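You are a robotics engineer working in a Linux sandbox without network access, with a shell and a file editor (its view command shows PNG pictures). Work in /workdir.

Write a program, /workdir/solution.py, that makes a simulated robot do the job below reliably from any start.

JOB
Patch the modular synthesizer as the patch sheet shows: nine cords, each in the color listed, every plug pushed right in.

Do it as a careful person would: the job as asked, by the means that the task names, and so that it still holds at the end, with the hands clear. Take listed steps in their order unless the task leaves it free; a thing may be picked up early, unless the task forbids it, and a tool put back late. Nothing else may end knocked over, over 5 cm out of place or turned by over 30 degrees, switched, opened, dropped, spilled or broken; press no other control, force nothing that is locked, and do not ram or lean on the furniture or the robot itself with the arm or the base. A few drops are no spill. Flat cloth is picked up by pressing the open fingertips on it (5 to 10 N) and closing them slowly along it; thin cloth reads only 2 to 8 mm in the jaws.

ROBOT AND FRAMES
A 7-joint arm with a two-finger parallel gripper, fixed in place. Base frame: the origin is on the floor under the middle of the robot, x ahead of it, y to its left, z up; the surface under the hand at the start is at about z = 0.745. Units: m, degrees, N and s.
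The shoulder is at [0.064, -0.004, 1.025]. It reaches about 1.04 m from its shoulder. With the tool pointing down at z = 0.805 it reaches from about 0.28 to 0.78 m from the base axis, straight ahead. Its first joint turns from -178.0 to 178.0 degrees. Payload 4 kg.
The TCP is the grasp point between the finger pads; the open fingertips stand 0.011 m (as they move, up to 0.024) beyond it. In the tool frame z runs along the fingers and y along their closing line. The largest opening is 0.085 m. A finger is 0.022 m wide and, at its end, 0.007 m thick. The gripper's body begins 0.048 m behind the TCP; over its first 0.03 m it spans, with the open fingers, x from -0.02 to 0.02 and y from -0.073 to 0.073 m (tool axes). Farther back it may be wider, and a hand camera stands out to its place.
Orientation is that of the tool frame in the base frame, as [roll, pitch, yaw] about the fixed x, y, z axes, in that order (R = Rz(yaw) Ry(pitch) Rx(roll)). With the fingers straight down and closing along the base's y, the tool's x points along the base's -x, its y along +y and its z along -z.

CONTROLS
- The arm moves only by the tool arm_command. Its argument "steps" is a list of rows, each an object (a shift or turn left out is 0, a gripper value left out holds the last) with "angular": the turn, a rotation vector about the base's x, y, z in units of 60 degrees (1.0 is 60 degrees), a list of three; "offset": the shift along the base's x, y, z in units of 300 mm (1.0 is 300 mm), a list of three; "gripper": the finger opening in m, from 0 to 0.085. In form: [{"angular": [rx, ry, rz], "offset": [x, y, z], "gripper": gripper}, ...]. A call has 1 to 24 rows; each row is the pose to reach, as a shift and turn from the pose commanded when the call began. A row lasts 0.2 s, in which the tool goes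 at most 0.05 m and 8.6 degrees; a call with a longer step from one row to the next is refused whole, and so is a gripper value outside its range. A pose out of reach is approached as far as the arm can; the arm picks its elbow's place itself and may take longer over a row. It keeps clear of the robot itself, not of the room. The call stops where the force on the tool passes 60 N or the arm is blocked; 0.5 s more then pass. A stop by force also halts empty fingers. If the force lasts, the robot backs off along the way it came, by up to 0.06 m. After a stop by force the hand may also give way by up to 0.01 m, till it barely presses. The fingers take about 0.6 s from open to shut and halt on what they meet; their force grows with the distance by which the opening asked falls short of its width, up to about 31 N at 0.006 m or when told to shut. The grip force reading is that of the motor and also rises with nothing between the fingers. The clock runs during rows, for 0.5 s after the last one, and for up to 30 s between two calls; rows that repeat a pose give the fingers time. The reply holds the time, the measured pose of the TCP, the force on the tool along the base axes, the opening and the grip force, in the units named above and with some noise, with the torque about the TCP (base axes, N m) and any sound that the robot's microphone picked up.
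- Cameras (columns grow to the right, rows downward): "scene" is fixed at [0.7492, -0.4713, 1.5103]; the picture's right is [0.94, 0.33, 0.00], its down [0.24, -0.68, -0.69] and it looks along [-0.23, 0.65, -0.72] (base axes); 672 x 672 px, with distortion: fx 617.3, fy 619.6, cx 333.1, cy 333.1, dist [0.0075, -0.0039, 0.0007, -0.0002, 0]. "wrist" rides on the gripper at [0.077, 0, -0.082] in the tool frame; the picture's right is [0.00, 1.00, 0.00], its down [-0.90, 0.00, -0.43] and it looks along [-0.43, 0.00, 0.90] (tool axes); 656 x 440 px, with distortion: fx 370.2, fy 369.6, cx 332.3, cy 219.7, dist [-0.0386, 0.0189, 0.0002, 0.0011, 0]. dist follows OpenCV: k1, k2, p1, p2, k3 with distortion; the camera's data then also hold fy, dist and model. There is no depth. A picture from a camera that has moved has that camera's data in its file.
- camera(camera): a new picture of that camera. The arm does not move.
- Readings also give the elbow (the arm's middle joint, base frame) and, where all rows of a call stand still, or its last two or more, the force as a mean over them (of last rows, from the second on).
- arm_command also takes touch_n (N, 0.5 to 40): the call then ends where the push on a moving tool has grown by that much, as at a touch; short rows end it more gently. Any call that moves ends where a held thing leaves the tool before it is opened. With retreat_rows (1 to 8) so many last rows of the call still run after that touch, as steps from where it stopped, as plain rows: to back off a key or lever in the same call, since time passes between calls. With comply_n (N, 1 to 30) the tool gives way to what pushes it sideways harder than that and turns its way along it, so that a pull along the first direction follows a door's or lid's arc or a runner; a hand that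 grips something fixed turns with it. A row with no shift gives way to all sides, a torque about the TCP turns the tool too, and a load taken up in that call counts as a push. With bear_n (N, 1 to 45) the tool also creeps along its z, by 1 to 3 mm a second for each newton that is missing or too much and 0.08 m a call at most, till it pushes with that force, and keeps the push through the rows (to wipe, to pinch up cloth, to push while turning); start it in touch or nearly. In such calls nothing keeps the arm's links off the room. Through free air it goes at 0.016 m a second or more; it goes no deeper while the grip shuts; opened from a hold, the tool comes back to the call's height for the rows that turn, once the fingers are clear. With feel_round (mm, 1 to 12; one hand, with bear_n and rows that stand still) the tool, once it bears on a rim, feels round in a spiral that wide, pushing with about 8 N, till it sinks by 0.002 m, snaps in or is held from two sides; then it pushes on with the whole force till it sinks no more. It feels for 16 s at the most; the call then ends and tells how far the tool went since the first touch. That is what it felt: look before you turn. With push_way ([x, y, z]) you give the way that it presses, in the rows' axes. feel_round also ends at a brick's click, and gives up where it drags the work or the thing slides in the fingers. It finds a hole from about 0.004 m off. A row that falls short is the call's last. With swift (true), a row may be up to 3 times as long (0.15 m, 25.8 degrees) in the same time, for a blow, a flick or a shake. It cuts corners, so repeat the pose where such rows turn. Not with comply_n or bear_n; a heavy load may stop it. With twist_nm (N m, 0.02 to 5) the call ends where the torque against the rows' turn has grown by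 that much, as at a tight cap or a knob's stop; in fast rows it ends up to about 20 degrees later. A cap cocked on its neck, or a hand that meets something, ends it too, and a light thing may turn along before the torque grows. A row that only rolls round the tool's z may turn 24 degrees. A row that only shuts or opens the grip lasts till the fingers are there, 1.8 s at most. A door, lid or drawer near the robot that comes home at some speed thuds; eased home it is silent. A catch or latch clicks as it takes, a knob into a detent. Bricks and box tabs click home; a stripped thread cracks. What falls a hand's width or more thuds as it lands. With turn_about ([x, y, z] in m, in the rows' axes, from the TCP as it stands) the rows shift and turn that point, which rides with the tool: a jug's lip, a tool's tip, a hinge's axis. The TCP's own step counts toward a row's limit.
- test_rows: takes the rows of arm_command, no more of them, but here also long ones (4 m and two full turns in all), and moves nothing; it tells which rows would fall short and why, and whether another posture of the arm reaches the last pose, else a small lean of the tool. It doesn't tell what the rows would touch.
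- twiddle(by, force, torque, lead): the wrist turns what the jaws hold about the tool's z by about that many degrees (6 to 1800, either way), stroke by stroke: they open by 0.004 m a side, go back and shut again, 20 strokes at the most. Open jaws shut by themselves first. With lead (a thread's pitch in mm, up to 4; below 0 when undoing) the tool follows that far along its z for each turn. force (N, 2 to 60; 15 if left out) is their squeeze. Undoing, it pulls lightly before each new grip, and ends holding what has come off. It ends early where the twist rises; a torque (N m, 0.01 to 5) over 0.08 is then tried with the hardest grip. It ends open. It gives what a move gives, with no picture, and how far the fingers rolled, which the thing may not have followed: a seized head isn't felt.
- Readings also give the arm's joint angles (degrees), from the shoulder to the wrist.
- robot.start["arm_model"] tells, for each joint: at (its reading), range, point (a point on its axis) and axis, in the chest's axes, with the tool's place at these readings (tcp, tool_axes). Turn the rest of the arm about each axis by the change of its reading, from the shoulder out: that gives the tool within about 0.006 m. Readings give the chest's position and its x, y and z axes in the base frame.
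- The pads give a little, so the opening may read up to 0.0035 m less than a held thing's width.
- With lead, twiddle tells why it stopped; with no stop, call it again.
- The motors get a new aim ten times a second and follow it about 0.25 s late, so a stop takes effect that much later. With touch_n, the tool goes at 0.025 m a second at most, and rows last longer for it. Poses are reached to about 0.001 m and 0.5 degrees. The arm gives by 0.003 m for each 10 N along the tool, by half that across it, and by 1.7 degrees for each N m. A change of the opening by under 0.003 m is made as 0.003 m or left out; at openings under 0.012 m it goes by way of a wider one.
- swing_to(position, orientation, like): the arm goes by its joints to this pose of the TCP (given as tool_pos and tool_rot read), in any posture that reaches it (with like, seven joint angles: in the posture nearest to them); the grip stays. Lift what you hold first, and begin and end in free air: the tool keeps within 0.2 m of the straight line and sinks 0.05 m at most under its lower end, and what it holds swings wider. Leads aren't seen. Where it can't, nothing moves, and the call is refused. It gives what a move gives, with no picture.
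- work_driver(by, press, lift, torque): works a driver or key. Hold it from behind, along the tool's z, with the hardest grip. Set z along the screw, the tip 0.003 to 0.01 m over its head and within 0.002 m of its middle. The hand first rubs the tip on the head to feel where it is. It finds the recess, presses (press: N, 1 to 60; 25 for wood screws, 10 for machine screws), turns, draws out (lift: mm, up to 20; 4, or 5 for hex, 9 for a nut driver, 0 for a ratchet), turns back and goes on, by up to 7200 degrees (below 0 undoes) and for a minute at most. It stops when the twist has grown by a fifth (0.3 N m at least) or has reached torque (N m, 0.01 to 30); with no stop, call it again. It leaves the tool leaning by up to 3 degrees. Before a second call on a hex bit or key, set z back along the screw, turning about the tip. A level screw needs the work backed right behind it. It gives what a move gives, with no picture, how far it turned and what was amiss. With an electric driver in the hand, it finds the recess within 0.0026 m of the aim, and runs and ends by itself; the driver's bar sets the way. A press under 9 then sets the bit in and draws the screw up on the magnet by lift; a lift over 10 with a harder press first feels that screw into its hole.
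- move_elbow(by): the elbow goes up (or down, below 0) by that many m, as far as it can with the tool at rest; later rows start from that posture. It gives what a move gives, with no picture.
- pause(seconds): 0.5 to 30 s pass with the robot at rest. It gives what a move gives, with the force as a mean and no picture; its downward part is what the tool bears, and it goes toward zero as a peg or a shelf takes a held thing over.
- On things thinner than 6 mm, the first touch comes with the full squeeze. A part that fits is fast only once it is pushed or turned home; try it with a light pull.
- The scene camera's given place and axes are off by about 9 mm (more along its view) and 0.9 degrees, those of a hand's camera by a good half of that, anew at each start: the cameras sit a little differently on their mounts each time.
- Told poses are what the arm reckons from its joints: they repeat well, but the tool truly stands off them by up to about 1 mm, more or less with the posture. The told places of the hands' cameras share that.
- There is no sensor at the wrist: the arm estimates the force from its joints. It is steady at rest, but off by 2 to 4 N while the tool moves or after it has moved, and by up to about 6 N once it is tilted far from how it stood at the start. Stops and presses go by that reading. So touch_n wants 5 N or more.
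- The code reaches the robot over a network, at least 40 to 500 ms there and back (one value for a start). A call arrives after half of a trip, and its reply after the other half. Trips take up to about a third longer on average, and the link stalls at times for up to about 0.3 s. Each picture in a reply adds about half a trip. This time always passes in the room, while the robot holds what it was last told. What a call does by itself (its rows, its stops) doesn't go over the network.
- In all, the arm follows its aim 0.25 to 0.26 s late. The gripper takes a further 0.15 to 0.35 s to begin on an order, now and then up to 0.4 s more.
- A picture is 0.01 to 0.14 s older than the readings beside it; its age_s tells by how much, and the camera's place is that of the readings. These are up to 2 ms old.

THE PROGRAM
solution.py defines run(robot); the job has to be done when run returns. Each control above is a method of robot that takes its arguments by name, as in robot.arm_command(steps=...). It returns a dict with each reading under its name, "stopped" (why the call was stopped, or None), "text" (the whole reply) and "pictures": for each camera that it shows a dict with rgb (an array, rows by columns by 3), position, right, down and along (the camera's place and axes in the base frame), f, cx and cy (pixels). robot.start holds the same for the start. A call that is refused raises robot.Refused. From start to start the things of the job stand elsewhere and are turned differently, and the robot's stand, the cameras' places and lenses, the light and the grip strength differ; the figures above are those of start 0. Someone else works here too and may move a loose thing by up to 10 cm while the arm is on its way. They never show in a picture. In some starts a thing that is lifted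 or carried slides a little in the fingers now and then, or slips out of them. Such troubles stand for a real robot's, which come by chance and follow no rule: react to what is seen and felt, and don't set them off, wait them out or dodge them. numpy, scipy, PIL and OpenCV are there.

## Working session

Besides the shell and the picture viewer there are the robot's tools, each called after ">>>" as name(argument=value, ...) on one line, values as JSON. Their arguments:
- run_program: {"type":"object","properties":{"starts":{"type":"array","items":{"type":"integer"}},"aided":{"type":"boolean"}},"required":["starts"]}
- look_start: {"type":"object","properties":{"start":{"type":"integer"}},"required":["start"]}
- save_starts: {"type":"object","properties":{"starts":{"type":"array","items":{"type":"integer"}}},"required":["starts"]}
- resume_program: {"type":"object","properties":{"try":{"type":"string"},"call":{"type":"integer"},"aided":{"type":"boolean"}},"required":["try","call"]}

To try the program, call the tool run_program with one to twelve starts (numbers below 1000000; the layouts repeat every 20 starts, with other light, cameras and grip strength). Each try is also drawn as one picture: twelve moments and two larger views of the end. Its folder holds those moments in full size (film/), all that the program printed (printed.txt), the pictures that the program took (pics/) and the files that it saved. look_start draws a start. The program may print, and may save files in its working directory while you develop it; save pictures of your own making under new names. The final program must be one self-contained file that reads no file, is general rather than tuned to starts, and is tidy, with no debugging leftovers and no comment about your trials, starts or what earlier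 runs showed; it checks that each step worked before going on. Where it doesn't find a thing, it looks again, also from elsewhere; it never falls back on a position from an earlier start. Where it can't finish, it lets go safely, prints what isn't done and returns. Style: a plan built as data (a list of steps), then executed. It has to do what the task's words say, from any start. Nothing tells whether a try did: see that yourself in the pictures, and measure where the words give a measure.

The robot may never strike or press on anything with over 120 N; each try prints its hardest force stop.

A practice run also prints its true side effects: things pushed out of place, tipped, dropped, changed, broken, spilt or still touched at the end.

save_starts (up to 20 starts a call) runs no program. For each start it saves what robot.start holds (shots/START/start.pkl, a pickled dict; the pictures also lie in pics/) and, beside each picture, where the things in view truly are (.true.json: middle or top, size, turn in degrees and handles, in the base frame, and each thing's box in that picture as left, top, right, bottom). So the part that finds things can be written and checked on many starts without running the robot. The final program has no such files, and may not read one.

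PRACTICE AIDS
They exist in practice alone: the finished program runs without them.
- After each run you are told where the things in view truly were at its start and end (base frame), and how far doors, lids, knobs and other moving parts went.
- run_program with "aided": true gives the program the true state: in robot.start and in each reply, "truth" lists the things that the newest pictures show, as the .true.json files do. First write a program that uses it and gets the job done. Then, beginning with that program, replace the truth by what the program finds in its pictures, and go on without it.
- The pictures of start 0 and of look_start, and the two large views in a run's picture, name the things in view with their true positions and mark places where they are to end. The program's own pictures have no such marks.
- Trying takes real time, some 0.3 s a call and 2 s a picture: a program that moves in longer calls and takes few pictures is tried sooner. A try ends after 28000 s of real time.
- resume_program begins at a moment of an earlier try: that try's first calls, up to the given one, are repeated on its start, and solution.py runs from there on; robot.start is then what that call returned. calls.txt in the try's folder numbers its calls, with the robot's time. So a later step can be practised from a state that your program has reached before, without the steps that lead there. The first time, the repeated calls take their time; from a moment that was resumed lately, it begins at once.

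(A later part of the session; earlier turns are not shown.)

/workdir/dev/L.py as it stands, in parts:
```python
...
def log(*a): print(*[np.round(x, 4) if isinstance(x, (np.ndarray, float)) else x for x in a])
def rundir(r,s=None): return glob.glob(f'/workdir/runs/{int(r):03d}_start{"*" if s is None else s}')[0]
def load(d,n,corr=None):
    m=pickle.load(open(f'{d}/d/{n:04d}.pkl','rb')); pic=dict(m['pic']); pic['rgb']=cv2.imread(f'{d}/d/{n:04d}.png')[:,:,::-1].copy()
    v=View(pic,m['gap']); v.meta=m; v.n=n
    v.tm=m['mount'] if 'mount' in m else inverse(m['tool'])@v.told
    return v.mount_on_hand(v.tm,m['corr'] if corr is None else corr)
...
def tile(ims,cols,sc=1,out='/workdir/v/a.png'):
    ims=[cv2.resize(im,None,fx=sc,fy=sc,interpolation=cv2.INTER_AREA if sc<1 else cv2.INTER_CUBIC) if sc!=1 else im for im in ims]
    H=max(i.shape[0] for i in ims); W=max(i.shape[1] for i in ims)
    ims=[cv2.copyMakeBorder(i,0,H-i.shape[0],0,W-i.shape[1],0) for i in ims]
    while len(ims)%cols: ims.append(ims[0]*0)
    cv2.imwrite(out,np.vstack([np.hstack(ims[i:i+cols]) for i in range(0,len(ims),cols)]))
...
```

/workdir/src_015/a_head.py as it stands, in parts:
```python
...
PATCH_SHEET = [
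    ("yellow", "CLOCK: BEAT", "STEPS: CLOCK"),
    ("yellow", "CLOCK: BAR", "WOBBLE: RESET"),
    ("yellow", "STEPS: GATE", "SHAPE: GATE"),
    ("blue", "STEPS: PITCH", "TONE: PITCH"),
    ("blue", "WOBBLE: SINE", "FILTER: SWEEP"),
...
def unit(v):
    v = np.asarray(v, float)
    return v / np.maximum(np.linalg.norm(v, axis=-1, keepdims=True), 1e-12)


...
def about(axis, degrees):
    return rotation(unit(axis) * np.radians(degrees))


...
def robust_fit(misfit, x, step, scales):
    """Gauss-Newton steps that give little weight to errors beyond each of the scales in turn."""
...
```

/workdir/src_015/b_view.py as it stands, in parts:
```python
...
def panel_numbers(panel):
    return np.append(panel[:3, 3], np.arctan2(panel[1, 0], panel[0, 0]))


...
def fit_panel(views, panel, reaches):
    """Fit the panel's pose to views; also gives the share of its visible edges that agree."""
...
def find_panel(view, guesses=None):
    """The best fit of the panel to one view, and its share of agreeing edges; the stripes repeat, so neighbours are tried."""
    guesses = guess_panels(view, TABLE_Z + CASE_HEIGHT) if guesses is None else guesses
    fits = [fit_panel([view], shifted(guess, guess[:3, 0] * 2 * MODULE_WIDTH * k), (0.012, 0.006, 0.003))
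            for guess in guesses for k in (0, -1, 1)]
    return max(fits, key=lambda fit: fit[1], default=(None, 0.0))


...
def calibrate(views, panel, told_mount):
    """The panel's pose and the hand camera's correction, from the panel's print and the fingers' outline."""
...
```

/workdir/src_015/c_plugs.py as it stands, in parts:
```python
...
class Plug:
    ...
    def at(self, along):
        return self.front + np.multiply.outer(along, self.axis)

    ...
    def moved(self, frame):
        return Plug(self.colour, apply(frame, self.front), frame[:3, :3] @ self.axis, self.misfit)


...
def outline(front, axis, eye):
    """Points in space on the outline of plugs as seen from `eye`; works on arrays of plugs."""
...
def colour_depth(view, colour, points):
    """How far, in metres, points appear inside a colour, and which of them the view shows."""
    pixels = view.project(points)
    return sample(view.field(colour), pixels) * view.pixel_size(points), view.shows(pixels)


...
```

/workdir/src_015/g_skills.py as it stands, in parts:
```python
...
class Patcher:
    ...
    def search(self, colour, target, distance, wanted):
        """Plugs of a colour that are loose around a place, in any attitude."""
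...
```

View /workdir/v/a.png

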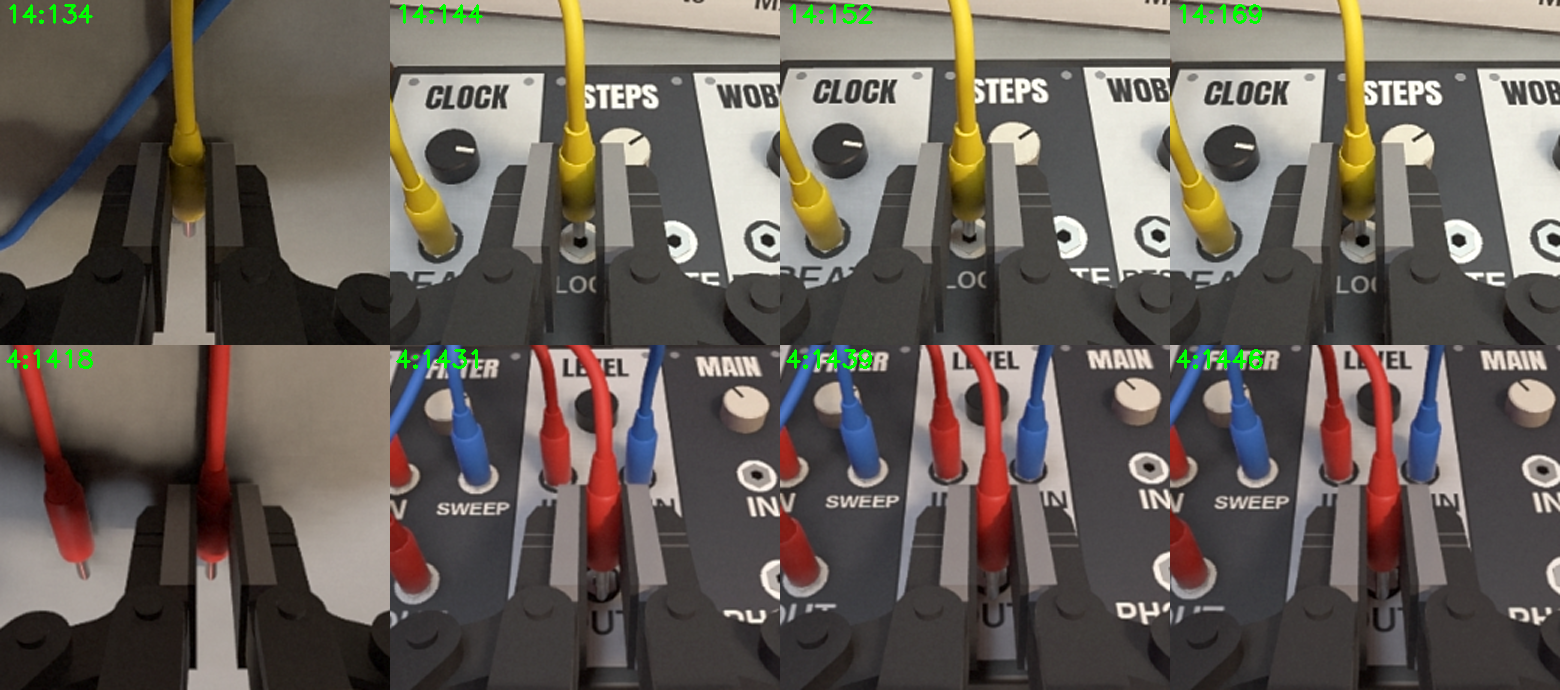

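```bash
cd /workdir/dev; cat > ins.py <<'E'
from L import *
def insertions(run):
    out=[]
    for d in sorted(glob.glob(f'/workdir/runs/{run:03d}_start*')):
        s=int(d.split('start')[-1]); col={j:c for c,*js in PATCH_SHEET for j in js}; held=None; looks=[]; last=None; pm=[]; step=None
        for line in open(d+'/log.txt'):
            m=re.match(r'    #(\d+) look',line)
            if m: last=int(m[1]); looks.append(last)
            m=re.match(r'STEP put a (\w+) plug into (\w+: \w+)',line)
            if m: step=m[2]; held=None
            m=re.search(r'held \[([^\]]*)\] \[([^\]]*)\]',line)
            if m: held=Plug(col[step],np.array(m[1].split(),float)*[1,0,1],unit(np.array(m[2].split(),float)*[1,0,1])); g=last; looks=[]; pm=[]
            if 'panel moved' in line: pm.append(last)
            m=re.match(r'RESULT (\w+: \w+) (snap|NO SNAP) \(([^)]*)\) load (\S+) surface (\S+)',line)
            if held and (m or 'pin does not' in line):
                out.append(dict(s=s,d=d,jack=step,held=held,grip=g,air=looks[0],pm=pm,res=(m[2][0],m[3],m[4],m[5]) if m else 'FAIL')); held=None
    return out
E
cat > t32.py <<'E'
from ins import *
def fit_held(v,held):
    pivot=held.at(-0.019); n=np.cross(Y,held.axis)
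    def unpack(x):
        ax=about(Y,x[2])@held.axis
        return Plug(held.colour,pivot+(x[0]*held.axis+x[1]*n)/1000+ax*0.019,ax)
    def misfit(x):
        p=unpack(x).moved(v.tool)
        return np.concatenate([colour_depth(v,p.colour,outline(p.front,p.axis,v.place))[0]*1000,np.tile(x*[.03,.1,.006],4)])
    x=robust_fit(misfit,np.zeros(3),0.2,(0.8,.5,.5,.3,.3,.3,.3,.3))
    return x,np.abs(misfit(x)[:-12]).mean(),np.abs(misfit(0*x)[:-12]).mean(),unpack(x)
if __name__=='__main__':
  for k in insertions(15):
    r=[fit_held(load(k['d'],n),k['held']) for n in (k['grip'],k['air'],*k['pm'][:2])]
    print('%2d %-13s %4d'%(k['s'],k['jack'],k['pm'][-1]),*['%5.1f %4.1f %5.1f (%.2f) |'%(*x,e) for x,e,_,_ in r],k['res'])
E
python t32.py > /tmp/t32.txt; grep -E "^( 4|14| 3) " /tmp/t32.txt | cut -c1-170
```

```text
14 CLOCK: BEAT     92  -1.2 -0.3  -1.3 (0.30) |   0.4 -0.1  -0.4 (0.39) |   0.0 -0.3   3.1 (0.31) |  -0.3 -0.1   1.9 (0.28) | ('s', '0, 0', '14.8', 'None')
14 STEPS: CLOCK   144   0.8  1.6  -3.8 (0.43) |  -3.5 -1.4  -0.2 (0.31) |  -0.4  0.4  -1.6 (0.35) |  -1.1  0.4  -2.7 (0.34) | FAIL
14 STEPS: CLOCK   269   1.1  1.0  -1.8 (0.62) |   1.0  0.8  -0.7 (0.64) |  -1.4  0.5  -0.4 (0.39) |  -1.1  0.6  -0.7 (0.33) | ('N', '0, 0', '20.4', 'None')
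14 TONE: RAMP     354   0.5  0.4  -1.0 (0.20) |   4.1  2.0  -0.8 (0.81) |  -0.5 -0.6   1.7 (0.36) |  -0.0 -0.6   2.4 (0.31) | ('N', '0, 0', '22.4', 'None')
14 FILTER: IN     429   0.0  0.2  -1.1 (0.55) |   1.4  0.3   0.6 (1.17) |   0.0  0.3   0.2 (0.39) |  -0.2  0.0   0.5 (0.34) | ('s', '0, 0', '10.0', 'None')
14 WOBBLE: SINE   486   3.9  1.4   2.2 (0.26) |   3.1  0.7   1.8 (1.67) |   0.4  0.5   9.3 (0.37) |   0.4  0.1   9.0 (0.36) | ('N', '0, 0', '20.7', 'None')
14 FILTER: SWEEP  589   3.0  0.8   2.7 (0.65) |   3.3  1.4   1.7 (0.49) |  -1.4 -0.9   1.2 (0.32) |   0.4  0.1   0.1 (0.34) | ('s', '1.8, 0', '16.2', '0.0018')
14 STEPS: GATE    653  -2.5 -1.7   0.7 (0.29) |   1.4  0.3  -0.5 (0.52) |  -1.3 -0.2   1.3 (0.31) |  -2.9 -0.9   1.5 (0.26) | ('s', '0, 0', '14.4', 'None')
14 SHAPE: GATE    705  -0.1 -0.4   0.8 (0.41) |   2.7  1.1   0.9 (1.06) |  -1.3 -1.1   6.9 (0.33) |  -1.7 -1.0   5.9 (0.36) | ('s', '0, 0', '16.5', 'None')
14 LEVEL: IN      767  -0.4 -0.7   1.1 (0.21) |   1.7 -0.1   1.5 (0.22) |   0.3 -0.6   4.0 (0.45) |   0.9 -0.2   3.8 (0.43) | ('s', '0, 0', '18.1', 'None')
14 FILTER: OUT    820  -0.3 -0.3  -1.1 (0.27) |   0.9  0.1   0.2 (1.10) |  -2.0 -0.6   7.7 (0.42) |  -0.4 -0.3   4.3 (0.49) | ('s', '0, 0', '16.6', 'None')
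14 CLOCK: BAR     919  -3.4 -1.4   0.2 (0.27) |  -0.3 -0.8  -0.1 (0.26) |  -1.0  0.3   1.9 (0.30) |   0.3  0.4   1.1 (0.32) | ('s', '0, 0', '17.6', 'None')
14 WOBBLE: RESET  975   0.3  0.7  -4.5 (0.87) |  -2.6 -1.7   1.0 (0.32) |   0.0 -0.2  -0.3 (0.29) |   0.5  0.2  -1.3 (0.29) | ('s', '1.8, 0', '17.2', '0.0009')
14 SHAPE: OUT    1038   2.9  0.5   2.1 (0.63) |   0.5  1.1  -4.4 (2.11) |  -0.3 -0.0   1.9 (0.42) |   0.5  0.5   0.4 (0.27) | ('s', '1.8, 0', '16.0', '0.0012')
14 LEVEL: GAIN   1093  -0.4 -0.1   9.4 (0.25) |   3.1  0.7   2.0 (0.86) |   0.1 -0.1   5.3 (0.54) |  -1.5 -0.6  11.5 (0.32) | ('s', '0, 0', '19.8', 'None')
14 STEPS: PITCH  1151  -0.2 -0.9   1.6 (0.21) |   2.3  0.7   0.8 (1.74) |   1.3  1.0   6.8 (0.57) |   1.3  0.7   4.3 (0.66) | ('s', '0, 0', '13.8', 'None')
14 TONE: PITCH   1202   4.3  1.3   2.3 (1.31) |   3.7  1.6  -0.5 (1.77) |   0.8 -0.2   3.1 (0.48) |   0.5  0.0   0.8 (0.40) | ('s', '0, 0', '19.6', 'None')
14 LEVEL: OUT    1264  -1.1 -1.0  -0.1 (0.24) |   2.5  0.3   2.4 (0.60) |  -0.6 -1.5   6.2 (0.52) |  -1.5 -1.6   3.9 (0.44) | ('s', '0, 0', '14.5', 'None')
14 MAIN: IN      1316  -0.8 -0.1  -1.5 (0.32) |   2.2  1.3  -0.3 (0.54) |  -1.4 -0.8   0.6 (0.27) |  -0.7 -0.5   1.0 (0.29) | ('s', '0, 0', '13.7', 'None')
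 3 CLOCK: BEAT     46   0.9 -0.3   2.5 (0.31) |   0.4 -0.3   0.2 (0.35) |  -0.8 -0.8   4.2 (0.20) |  -1.3 -0.8   4.3 (0.20) | ('s', '0, 0', '11.1', 'None')
 3 STEPS: CLOCK   110   0.8 -0.3  -1.2 (0.19) |   3.0  0.6  -0.6 (0.85) |   0.7  0.1  -1.1 (0.30) |  -0.0 -0.3  -1.0 (0.30) | ('N', '0, 0', '14.5', 'None')
 3 TONE: RAMP     189  -0.7 -0.2   0.6 (0.22) |   4.4  0.9  -4.7 (0.64) |   1.6 -0.5   1.7 (0.26) |   1.8 -0.4   1.0 (0.27) | ('N', '1.8, 0', '21.3', '0.0008')
 3 FILTER: IN     267  -1.0 -0.5   0.2 (0.58) |   0.2 -0.8   2.8 (0.53) |   0.3 -0.2   3.7 (0.37) |   0.8  0.0   2.6 (0.43) | ('s', '0, 0', '16.2', 'None')
 3 WOBBLE: SINE   390   2.6 -0.1   4.9 (0.32) |   1.5  0.4   1.1 (0.71) |  -0.5  0.8   2.9 (0.33) |  -0.4  1.4  -0.0 (0.28) | ('s', '0, 0', '15.7', 'None')
 3 FILTER: SWEEP  438  -2.1  0.6  23.8 (1.77) |   3.3  2.4   0.2 (0.51) |   0.9  1.6  -0.3 (0.56) |   1.8  1.4   2.0 (0.42) | ('s', '0, 0', '21.4', 'None')
 3 STEPS: GATE    503  -2.3 -2.0   3.0 (0.29) |   0.3 -0.8   2.0 (0.35) |  -0.3  0.2   0.4 (0.19) |  -1.3 -0.6   2.7 (0.18) | ('N', '0, 0', '18.0', 'None')
 3 SHAPE: GATE    574   0.3 -0.2   0.8 (0.21) |   2.4  0.7   0.1 (1.41) |  -1.6 -1.1   2.2 (0.29) |  -1.5 -0.6  -0.7 (0.28) | ('s', '0, 0', '5.7', 'None')
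 3 LEVEL: IN      629  -1.4 -0.5   1.5 (0.18) |  -0.7 -1.1   0.2 (0.48) |   0.7  0.6   3.7 (0.32) |   0.6  0.7   4.9 (0.27) | ('s', '0, 0', '10.9', 'None')
 3 FILTER: OUT    676  -0.4  0.6  -0.6 (0.84) |   1.6  1.1   0.4 (0.10) |  -0.6  0.1  -0.2 (0.62) |  -0.1 -0.5   2.9 (0.44) | ('s', '0, 0', '14.8', 'None')
 3 CLOCK: BAR     733  -0.1 -0.1  -0.3 (0.40) |   3.2 -0.7   7.0 (0.45) |   0.4 -0.1   2.9 (0.19) |   0.5 -0.4   3.4 (0.18) | ('s', '0, 0', '18.1', 'None')
 3 WOBBLE: RESET  786   0.7  1.6  -4.0 (1.79) |   1.1  0.6  -0.1 (1.24) |  -0.7 -0.1   2.0 (0.24) |  -0.1 -0.4   3.1 (0.20) | ('s', '0, 0', '13.4', 'None')
 3 SHAPE: OUT     844   0.2  0.2   0.1 (0.54) |   2.0  0.0   2.5 (0.18) |  -0.6  1.1   8.4 (0.19) |   0.5  1.3   5.4 (0.31) | ('s', '0, 0', '20.5', 'None')
 3 LEVEL: GAIN    903   1.7  1.2   1.2 (0.29) |   2.1  0.7   0.7 (0.76) |  -0.7  0.2   8.5 (0.25) |  -0.8  0.4   7.2 (0.33) | ('N', '0, 0', '22.3', 'None')
 3 STEPS: PITCH   988   2.4  0.9   0.7 (0.79) |   1.4 -0.1   2.7 (0.17) |   0.0  0.9   2.2 (0.38) |  -0.4  0.6   0.3 (0.30) | ('s', '0, 0', '16.0', 'None')
 3 TONE: PITCH   1040   2.5  1.6   0.1 (2.16) |  -0.1  1.0  -2.5 (2.24) |   0.0  0.7   0.5 (0.36) |   0.2  0.9  -0.7 (0.32) | ('N', '0, 0', '21.0', 'None')
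 3 LEVEL: OUT    1116  -1.7 -0.9  -0.3 (0.19) |  -1.6 -0.8  -0.7 (0.34) |   0.3  1.5   0.3 (0.36) |   0.1  1.0   1.7 (0.32) | ('s', '0, 0', '18.6', 'None')
 3 MAIN: IN      1172   2.8  2.7  -1.6 (0.33) |   0.0  0.1  -0.1 (0.49) |  -0.4  0.4   0.6 (0.31) |  -0.8 -0.2   1.8 (0.29) | ('s', '0, 0', '12.9', 'None')
 4 CLOCK: BEAT     63  -0.1 -0.7   0.4 (0.46) |   0.1 -1.4   2.9 (0.29) |   0.8 -0.3   3.7 (0.44) |  -0.4 -0.8   2.6 (0.37) | ('s', '0, 0', '12.4', 'None')
 4 STEPS: CLOCK   114  -1.0  0.1  -1.5 (1.22) |   0.0  0.3  -1.4 (1.06) |  -2.2 -0.3  -1.8 (0.26) |  -2.7 -0.8  -0.5 (0.30) | ('s', '0, 0', '13.5', 'None')
 4 TONE: RAMP     171  -1.5 -0.7  -0.8 (0.38) |  -0.2 -1.2   1.8 (0.46) |   0.6  0.4   1.8 (0.47) |   0.8  0.6   1.0 (0.47) | ('s', '0, 0', '13.2', 'None')
 4 FILTER: IN     216   1.1  0.7  -0.3 (0.47) |   1.8  0.4  -0.7 (1.38) |   0.5  0.4  -0.4 (0.36) |   0.2  0.2   0.2 (0.41) | ('s', '1.8, 0', '15.8', '0.0006')
 4 WOBBLE: SINE   282   2.6 -0.2   4.8 (0.32) |   3.8  0.5   3.9 (0.38) |   0.9  0.6   4.2 (0.48) |   1.0  1.1   1.0 (0.49) | ('s', '1.8, 0', '10.9', '0.0016')
 4 FILTER: SWEEP  335  -5.3  1.9  23.6 (1.04) |   3.9  1.0   3.3 (1.33) |  -0.1  0.2   0.8 (0.50) |  -0.6  0.2   0.9 (0.58) | ('s', '0, 0', '15.6', 'None')
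 4 STEPS: GATE    392  -0.5 -1.1   0.6 (0.32) |   1.1 -0.0  -0.3 (0.37) |  -2.1 -0.2  -3.0 (0.29) |  -1.7 -0.1  -2.3 (0.28) | ('s', '1.8, 0', '15.9', '0.0012')
 4 SHAPE: GATE    448  -1.1  2.4  14.9 (1.26) |   0.1  0.4  -1.4 (1.73) |  -2.3 -1.4   4.1 (0.28) |  -0.6 -0.6   3.7 (0.33) | ('s', '0, 0', '13.0', 'None')
 4 LEVEL: IN      509  -1.2 -0.5  -2.5 (0.32) |   1.9 -0.7   4.5 (0.74) |   1.2  0.0   3.1 (0.23) |  -0.0  0.2  -0.0 (0.25) | ('s', '0, 0', '17.8', 'None')
 4 FILTER: OUT    562   0.8  0.8  -1.2 (1.57) |   1.1 -0.5   1.2 (0.21) |   1.5 -0.2   1.7 (0.31) |   0.7 -0.4   1.7 (0.23) | ('s', '0, 0', '11.1', 'None')
 4 CLOCK: BAR     645  -3.5 -1.9   0.9 (0.27) |  -1.9 -1.5   1.5 (0.51) |  -1.2 -0.4   2.7 (0.41) |  -1.5 -0.6   3.8 (0.42) | ('s', '0, 0', '12.3', 'None')
 4 WOBBLE: RESET  694  -1.2 -1.0   0.1 (0.30) |  -1.5 -0.9   6.5 (0.28) |  -0.7  0.4  -1.1 (0.34) |  -1.0 -1.0   2.9 (0.49) | ('s', '0, 0', '12.6', 'None')
 4 SHAPE: OUT     836   0.4  0.1  -0.2 (0.39) |  -0.4 -2.5   5.8 (0.32) |   0.9  0.3   7.2 (0.67) |   1.5  0.4   3.6 (0.60) | ('s', '0, 0', '14.4', 'None')
 4 LEVEL: GAIN    887   1.2  0.8   0.9 (0.34) |   4.7  1.6   2.5 (1.08) |  -1.8 -0.2  12.6 (0.24) |   0.1  0.4   7.4 (0.48) | ('s', '0, 0', '15.2', 'None')
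 4 LEVEL: OUT    1431  -0.5  1.0  -5.2 (1.01) |   0.7 -0.2  -9.7 (0.54) |   1.0  0.6  -9.0 (0.20) |   0.3 -0.0  -9.5 (0.20) | FAIL
 4 LEVEL: OUT    1563  -1.7 -0.9  -1.5 (0.21) |   1.9  0.6  -0.9 (0.66) |   1.2  0.5   2.4 (0.33) |   0.8  0.2   2.7 (0.37) | ('s', '0, 0', '12.7', 'None')
 4 MAIN: IN      1609  -0.9  0.9  -4.7 (1.64) |  -2.7 -0.5   5.9 (0.54) |   0.7  0.4   0.8 (0.31) |   0.4  0.4   0.5 (0.30) | ('s', '0, 0', '12.8', 'None')
```

```bash
cd /workdir; grep -n "CHECK WOBBLE: SINE\|UNPLUG\|^STEP.*STEPS: PITCH\|^STEP check" runs/015_start0/log.txt | tail -8; awk '/^STEP put a blue plug into STEPS: PITCH 0/{n++} n==2' runs/015_start0/log.txt | grep -E "look|scene" | awk '{print substr($1,2) substr($2,1,1)}' | tr '\n' ' '; CROP=230,210,530,410 python dev/m.py 15 0 4 0.6 1671 1673 1684 1693 1696 1697 1699 1701 1703 1739 1741 1743 2>&1 | tail -1
```

```text
1836:STEP put a blue plug into STEPS: PITCH 6
2174:STEP check the plugs 0
2187:CHECK WOBBLE: SINE [1.   0.22 1.  ]
2407:STEP put a blue plug into STEPS: PITCH 0
2450:UNPLUG TONE: PITCH 0.0092 0.0192
2509:STEP put a blue plug into STEPS: PITCH 1
2591:STEP check the plugs 0
2604:CHECK WOBBLE: SINE [0. 0. 0.]
1671l 1673l 1675l 1677l 1679l 1681l 1685l 1699l 1703l 1704s 1706s 1708s 1710l 1712l 1727l 1729l 1730s 1731s 1737l 1739l 1741l 1743l 1745l 1747l 1749l 1752l 1755l 1756s 1758s 1760l 1762l 1786l 1788l 1789s 1793l 1795l 1797l 1798s 1804l IndexError: list index out of range
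```

```bash
cd /workdir; CROP=230,210,530,410 python dev/m.py 15 0 4 0.6 1677 1685 1699 1704 1706 1708 1712 1729 1730 1731 1737 1739
```

```text
(no output)
```

View /workdir/v/a.png

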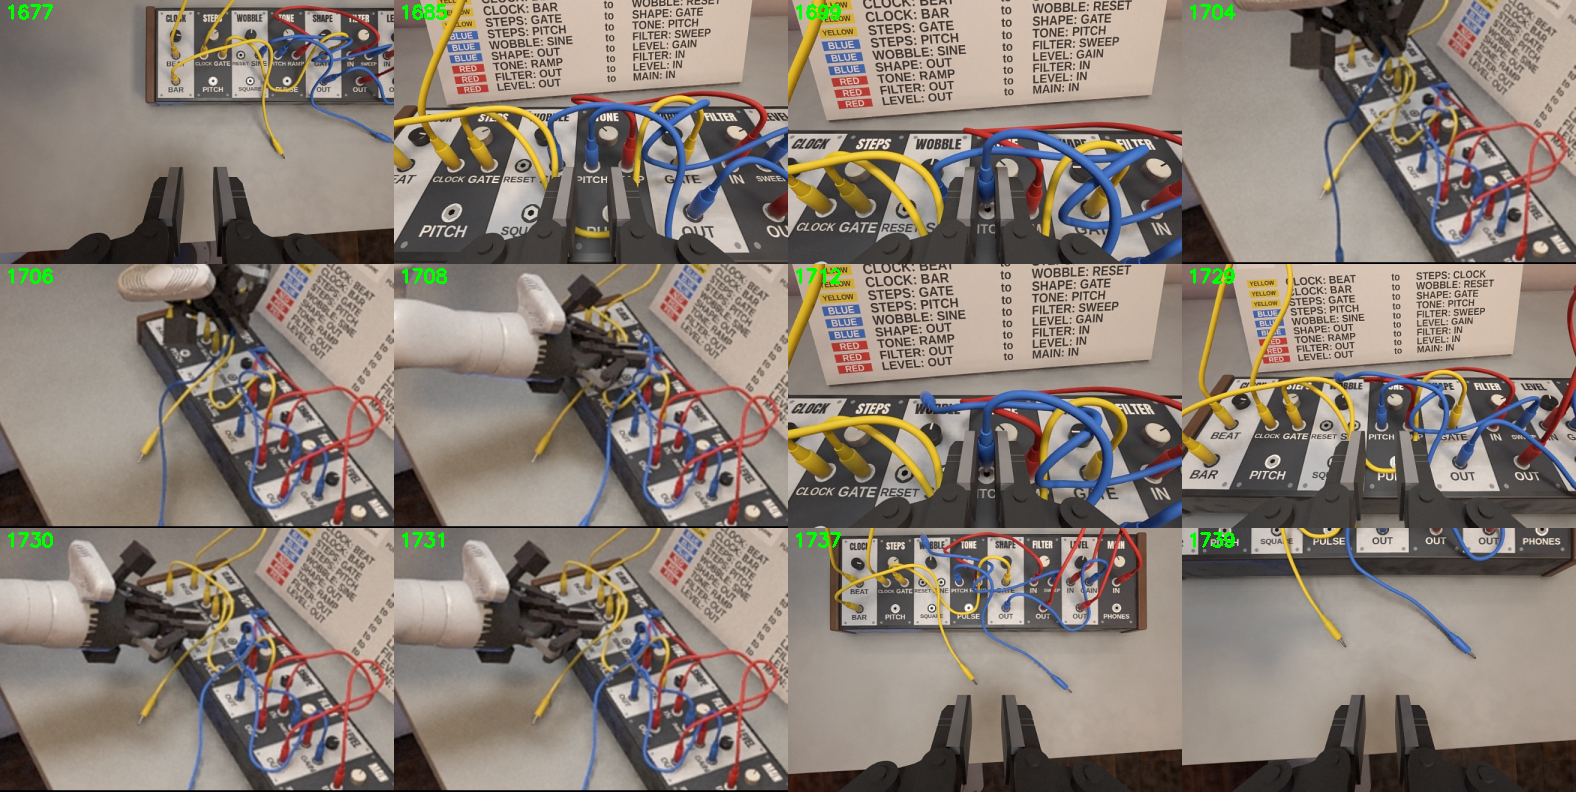

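```bash
cd /workdir; grep -h "calibrated" -A1 runs/015_start*/log.txt | grep calibrated | tr -s ' ' | cut -c1-200; for s in 7 12 5; do grep "panel moved" runs/015_start$s/log.txt | tr -s ' ' | awk 'NR%2==0' | cut -c13-70 | head -9 | tr '\n' ';'; echo; done; grep -c . runs/015_start4/log.txt; head -30 runs/015_start4/log.txt | cut -c1-150
```

```text
calibrated [ 0.668 0.2492 0.7955 -0.8505] [ 0.0014 -0.0023 0.0068 0.0003 -0.0047 0.0033] 0.8056 0.9834
calibrated [ 0.5871 0.321 0.7949 -0.8065] [-0.0065 -0.0022 -0.0056 -0.0014 0.0031 -0.0108] 0.6757 0.9756
calibrated [ 0.5096 0.3846 0.7953 -0.7702] [ 0.0033 -0.0002 -0.0081 -0.0001 -0.0048 0.004 ] 0.8158 0.9932
calibrated [ 0.6071 0.264 0.7952 -0.6673] [-0.0003 -0.0005 0.0032 0.0029 0.0092 -0.0093] 0.8158 0.9937
calibrated [ 0.2753 -0.5627 0.7959 -2.3591] [ 0.0004 -0.0035 0.0018 -0.0033 -0.0052 -0.0075] 0.8571 0.9705
calibrated [ 0.6869 0.3494 0.7603 -0.87 ] [-0.0046 -0.0135 0.0252 -0.0096 0.0116 0.0073] 0.2368 0.4329
calibrated [ 0.6759 0.3451 0.7948 -0.8636] [-0.0034 0.0003 -0.0105 -0.0027 -0.0002 0.0014] 0.9688 0.985
calibrated [ 0.5826 0.3914 0.7952 -0.7857] [ 0.0001 -0.0004 0.0009 -0.0053 -0.0099 -0.0084] 0.7222 0.9771
calibrated [ 0.5892 0.3767 0.7943 -0.8071] [ 0.0004 -0.0045 -0.012 -0.0071 -0.0013 0.0081] 0.7778 0.7826
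 [-1.7459 1.7379 0.8235] 0.9634; [-1.9136 1.6182 0.789 ] 0.9803; [-1.7872 1.561 0.7546] 1.0; [-1.5965 2.0224 1.5932] 0.9772; [-1.9805 1.1767 0.1143] 0.932; [-1.7167 1.4481 0.2928] 0.9852; [-1.6862 1.63 0.0829] 0.9696; [-1.9676 1.993 0.2156] 0.9856; [-2.0845 1.5525 0.4432] 0.9526;
 [-0.1543 -0.3343 0.2602] 0.966; [-0.3661 -0.3498 0.3382] 0.9724; [ 0.0475 -0.5153 -0.0526] 0.9608; [ 0.1762 -0.4798 0.1014] 0.9814; [-0.1167 -0.1607 0.2483] 0.9796; [-0.0754 -0.4434 -0.1802] 0.9422; [ 0.0132 -0.3285 0.0155] 0.9728; [-0.1673 -0.3941 0.1716] 0.971; [ 0.1277 -0.2578 -0.3046] 0.975;
 [-0.2824 -0.2433 0.3634] 1.0; [0.1942 0.4052 0.1415] 0.9938; [0.5012 0.3687 0.1934] 1.0; [0.0377 0.1048 0.0695] 0.992; [ 0.0726 -0.1467 0.1694] 0.9724; [-0.1722 0.1226 0.1856] 0.9778; [0.2177 0.0744 0.0695] 0.9688; [ 0.0513 0.3393 -0.1459] 0.9508; [ 0.0506 -0.1033 0.2308] 0.9688;
2943
STEP find the synthesizer 0
    #1 look [0. 0. 0.] [-0. -0.  0.]
    #2 scene
    #3 rows1 t=3.2 w=4 [0.4583, -0.0373, 1.1103] [ 0.  -0.2  0. ] F [0.0, 0.0, -0.1] 0.0157 [-137  -36  -84   80  -37  102 -134]
    #4 swing t=12.8 w=8 [0.5169, 0.2942, 1.0332] [-0.3 -0.2  0.1] F [0.7, 2.0, -1.0] 0.0157 [31 16  0 95 -6 43 13]
    #5 rows4 t=14.3 w=9 [0.524, 0.3, 1.0186] [ 0.4  0.3 -0.2] F [-1.2, 1.1, -0.9] 0.0157 [30 19  0 95 -6 42 13]
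    #6 look [ 0.6  0.3 -0.3] [-0.2  0.3  0.3]
panel 1.0
    #7 rows8 t=17.4 w=11 [0.5247, 0.4159, 0.8676] [-0.1  0.1  0.7] F [0.1, 2.1, -1.0] 0.0157 [ 68  40  27 103   1   9 -32]
    #8 look [-0.2  0.2  0.6] [ 0.1 -0.2 -0.2]
    #9 rows10 t=20.7 w=13 [0.7056, 0.2263, 0.8982] [-0.  -0.3 -0.4] F [0.1, 2.5, 0.8] 0.0157 [ -7  54 -38  65  13  52  45]
    #10 look [ 0.3 -0.3 -0.1] [ 0.1  0.1 -0.2]
    #11 rows7 t=23.3 w=15 [0.6813, 0.1353, 0.9985] [-0.2  0.3  0.2] F [0.5, 1.0, 0.0] 0.0157 [-13  36 -32  76   8  50  26]
    #12 look [-0.2  0.3 -0.2] [-0.1 -0.   0.3]
calibrated [ 0.6869  0.3494  0.7603 -0.87  ] [-0.0046 -0.0135  0.0252 -0.0096  0.0116  0.0073] 0.2368 0.4329
TROUBLE the pictures of the panel and the fingers do not agree
    #13 scene
    #14 rows1 t=25.7 w=19 [0.6812, 0.1355, 0.9981] [-0.1  0.2 -0.4] F [0.6, 0.9, 0.0] 0.0157 [-13  36 -33  76   8  50  26]
    #15 rows2 t=26.8 w=19 [0.6685, 0.124, 1.0345] [ 0.2 -0.1 -0.1] F [-1.0, 1.1, -0.4] 0.0157 [-15  33 -34  74   6  54  28]
    #16 rows8 t=29.2 w=20 [0.5645, 0.245, 1.0072] [ 0.1 -0.3 -0.7] F [0.2, 1.3, -0.5] 0.0157 [ -1  24 -31  93   9  41  10]
    #17 look [ 0.  -0.2 -0.5] [-0.1 -0.   0.3]
STEP find the synthesizer 1
    #18 look [-0.  -0.  -0.1] [-0.  0.  0.]
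    #19 scene
    #20 rows5 t=32.4 w=24 [0.5239, 0.2993, 1.0196] [ 0.5 -0.3  0.8] F [0.4, 2.0, -1.4] 0.0157 [ 10  21 -29  94  12  42  -2]
    #21 look [ 0.6 -0.4  0.6] [ 0.   0.1 -0.3]
panel 1.0
    #22 rows8 t=35.7 w=27 [0.5243, 0.4166, 0.8665] [-0.7  0.5 -0.4] F [-1.1, 2.3, -1.7] 0.0157 [ 61  38  17 102  36  12 -63]
    #23 look [-0.9  0.3 -0.2] [-0.1 -0.1 -0. ]
    #24 rows10 t=39.0 w=30 [0.6851, 0.2426, 0.8981] [ 0.4 -0.5 -0.2] F [-0.7, 0.9, -2.3] 0.0157 [ -3  47 -37  79  28  39   3]
```

```bash
cd /workdir/dev; cat > t33.py <<'E'
from L import *
for s,ns in ((4,(1,6,8,10,12)),(7,None)):
    d=rundir(15,s)
    if ns is None: ns=sorted(int(os.path.basename(f)[:4]) for f in glob.glob(d+'/d/*.pkl'))[:5]
    vs=[load(d,n,np.zeros(6)) for n in ns]; tm=vs[-1].tm
    panel,share=find_panel(vs[1]); print(s,ns,panel_numbers(panel),share)
    for v in vs[1:]:
        p,sh=fit_panel([v],panel,(0.012,0.006,0.003)); print('   ',v.n,panel_numbers(p),sh)
    p,c,f=calibrate(vs,panel,tm); print(panel_numbers(p),c,f,[round(fit_panel([v],p,(0.0015,))[1],2) for v in vs[1:]])
    for v in vs[1:]:
        p2,sh=fit_panel([v],p,(0.006,0.003,0.0015)); print('   ',v.n,(panel_numbers(p2)-panel_numbers(p))*1e3,sh)
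E
python t33.py
```

```text
4 (1, 6, 8, 10, 12) [ 0.6788  0.343   0.7847 -0.8629] 1.0
    6 [ 0.6788  0.343   0.7847 -0.8629] 1.0
    8 [ 0.6797  0.3431  0.7849 -0.8616] 1.0
    10 [ 0.6796  0.3439  0.7846 -0.8627] 0.995475113122172
    12 [ 0.6789  0.3428  0.7847 -0.8629] 1.0
[ 0.6867  0.3496  0.762  -0.8725] [-0.0046 -0.0135  0.0252 -0.0096  0.0116  0.0073] 0.23684210526315788 [np.float64(0.86), np.float64(0.15), np.float64(0.16), np.float64(0.65)]
    6 [-0.2984 -0.8474 -2.391   5.3424] 0.9194078947368421
    8 [6.3555 0.231  0.6225 3.26  ] 0.8872180451127819
    10 [-3.3383  5.6566 -3.9014  3.141 ] 0.7456140350877193
    12 [ 0.9922  1.2749 -6.3623  4.8496] 0.975051975051975
7 [1, 4, 6, 8, 10] [ 0.5875  0.3756  0.7838 -0.7982] 0.9917763157894737
    4 [ 0.5875  0.3756  0.7838 -0.7982] 0.9901315789473685
    6 [ 0.5881  0.3778  0.784  -0.7978] 0.948051948051948
    8 [ 0.587   0.374   0.7819 -0.7989] 0.9977426636568849
    10 [ 0.5863  0.3748  0.7817 -0.7981] 0.9936974789915967
[ 0.5892  0.3766  0.7942 -0.8069] [ 0.0004 -0.0045 -0.012  -0.0071 -0.0013  0.0081] 0.7777777777777778 [np.float64(0.99), np.float64(1.0), np.float64(0.96), np.float64(0.99)]
    4 [-0.0253 -0.3028  0.8926  0.2935] 0.9884868421052632
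    6 [-0.6716  0.6811  1.5085  0.8925] 0.9948453608247423
    8 [-0.3174  0.4383 -0.5446 -0.0593] 0.9689578713968958
    10 [ 0.1453  0.2    -0.9824  0.2615] 0.9875259875259875
```

```bash
cd /workdir/dev; cat > t34.py <<'E'
import re,glob,numpy as np
for d in sorted(glob.glob('/workdir/runs/015_start*')):
    prev=None; out=[]
    for line in open(d+'/log.txt'):
        if line.startswith('STEP'): step=line.split()
        if line.startswith('survey'):
            cur=eval(line[line.index('] ')+2:])
            if prev is not None and took is not None:
                moved=[c[:3] for c in cur if c[3] and not any(o[0]==c[0] and np.hypot(o[1]-c[1],o[2]-c[2])<15 for o in prev)]
                if moved or took[4]: out.append(f'took {took} moved {moved}')
            prev=cur; took=None
        m=re.match(r'  take \[([^\]]*)\]',line)
        if m and prev and took is None:
            p=np.array(m[1].split(),float); took=min(prev,key=lambda c:np.hypot(c[1]-p[0],c[2]-p[1]))
    print(d[-7:]); [print('   ',o[:200]) for o in out]
E
python t34.py
```

```text
_start0
    took ('y', 260, -139, True, 0) moved [('y', 61, -160), ('y', 176, -93)]
start12
    took ('y', 333, -6, True, 0) moved [('y', 137, -158), ('y', 283, 31)]
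    took ('y', 137, -158, True, 0) moved [('y', -51, -154)]
start14
    took ('y', 284, -84, True, 0) moved [('y', 291, -149)]
    took ('y', -106, -127, True, 0) moved [('r', -214, -180), ('r', -191, -140)]
_start2
    took ('y', 294, -167, True, 0) moved [('y', 95, -158), ('y', 230, -96)]
_start3
    took ('b', -109, -235, True, 0) moved [('y', -237, -146)]
_start4
    took ('y', 292, -150, True, 0) moved [('y', 96, -162), ('y', 183, -92)]
_start5
_start7
    took ('r', -332, -141, True, 0) moved [('r', -385, -118)]
    took ('y', 259, -156, False, 2) moved []
    took ('b', -334, 11, True, 0) moved [('b', -290, 18), ('b', -137, -157)]
    took ('r', 66, -121, False, 0) moved [('r', 95, -114)]
    took ('r', 74, -131, True, 0) moved [('r', 87, -89)]
    took ('r', 75, -134, True, 0) moved [('r', 124, -98)]
    took ('r', 75, -133, False, 0) moved [('r', 79, -92)]
```

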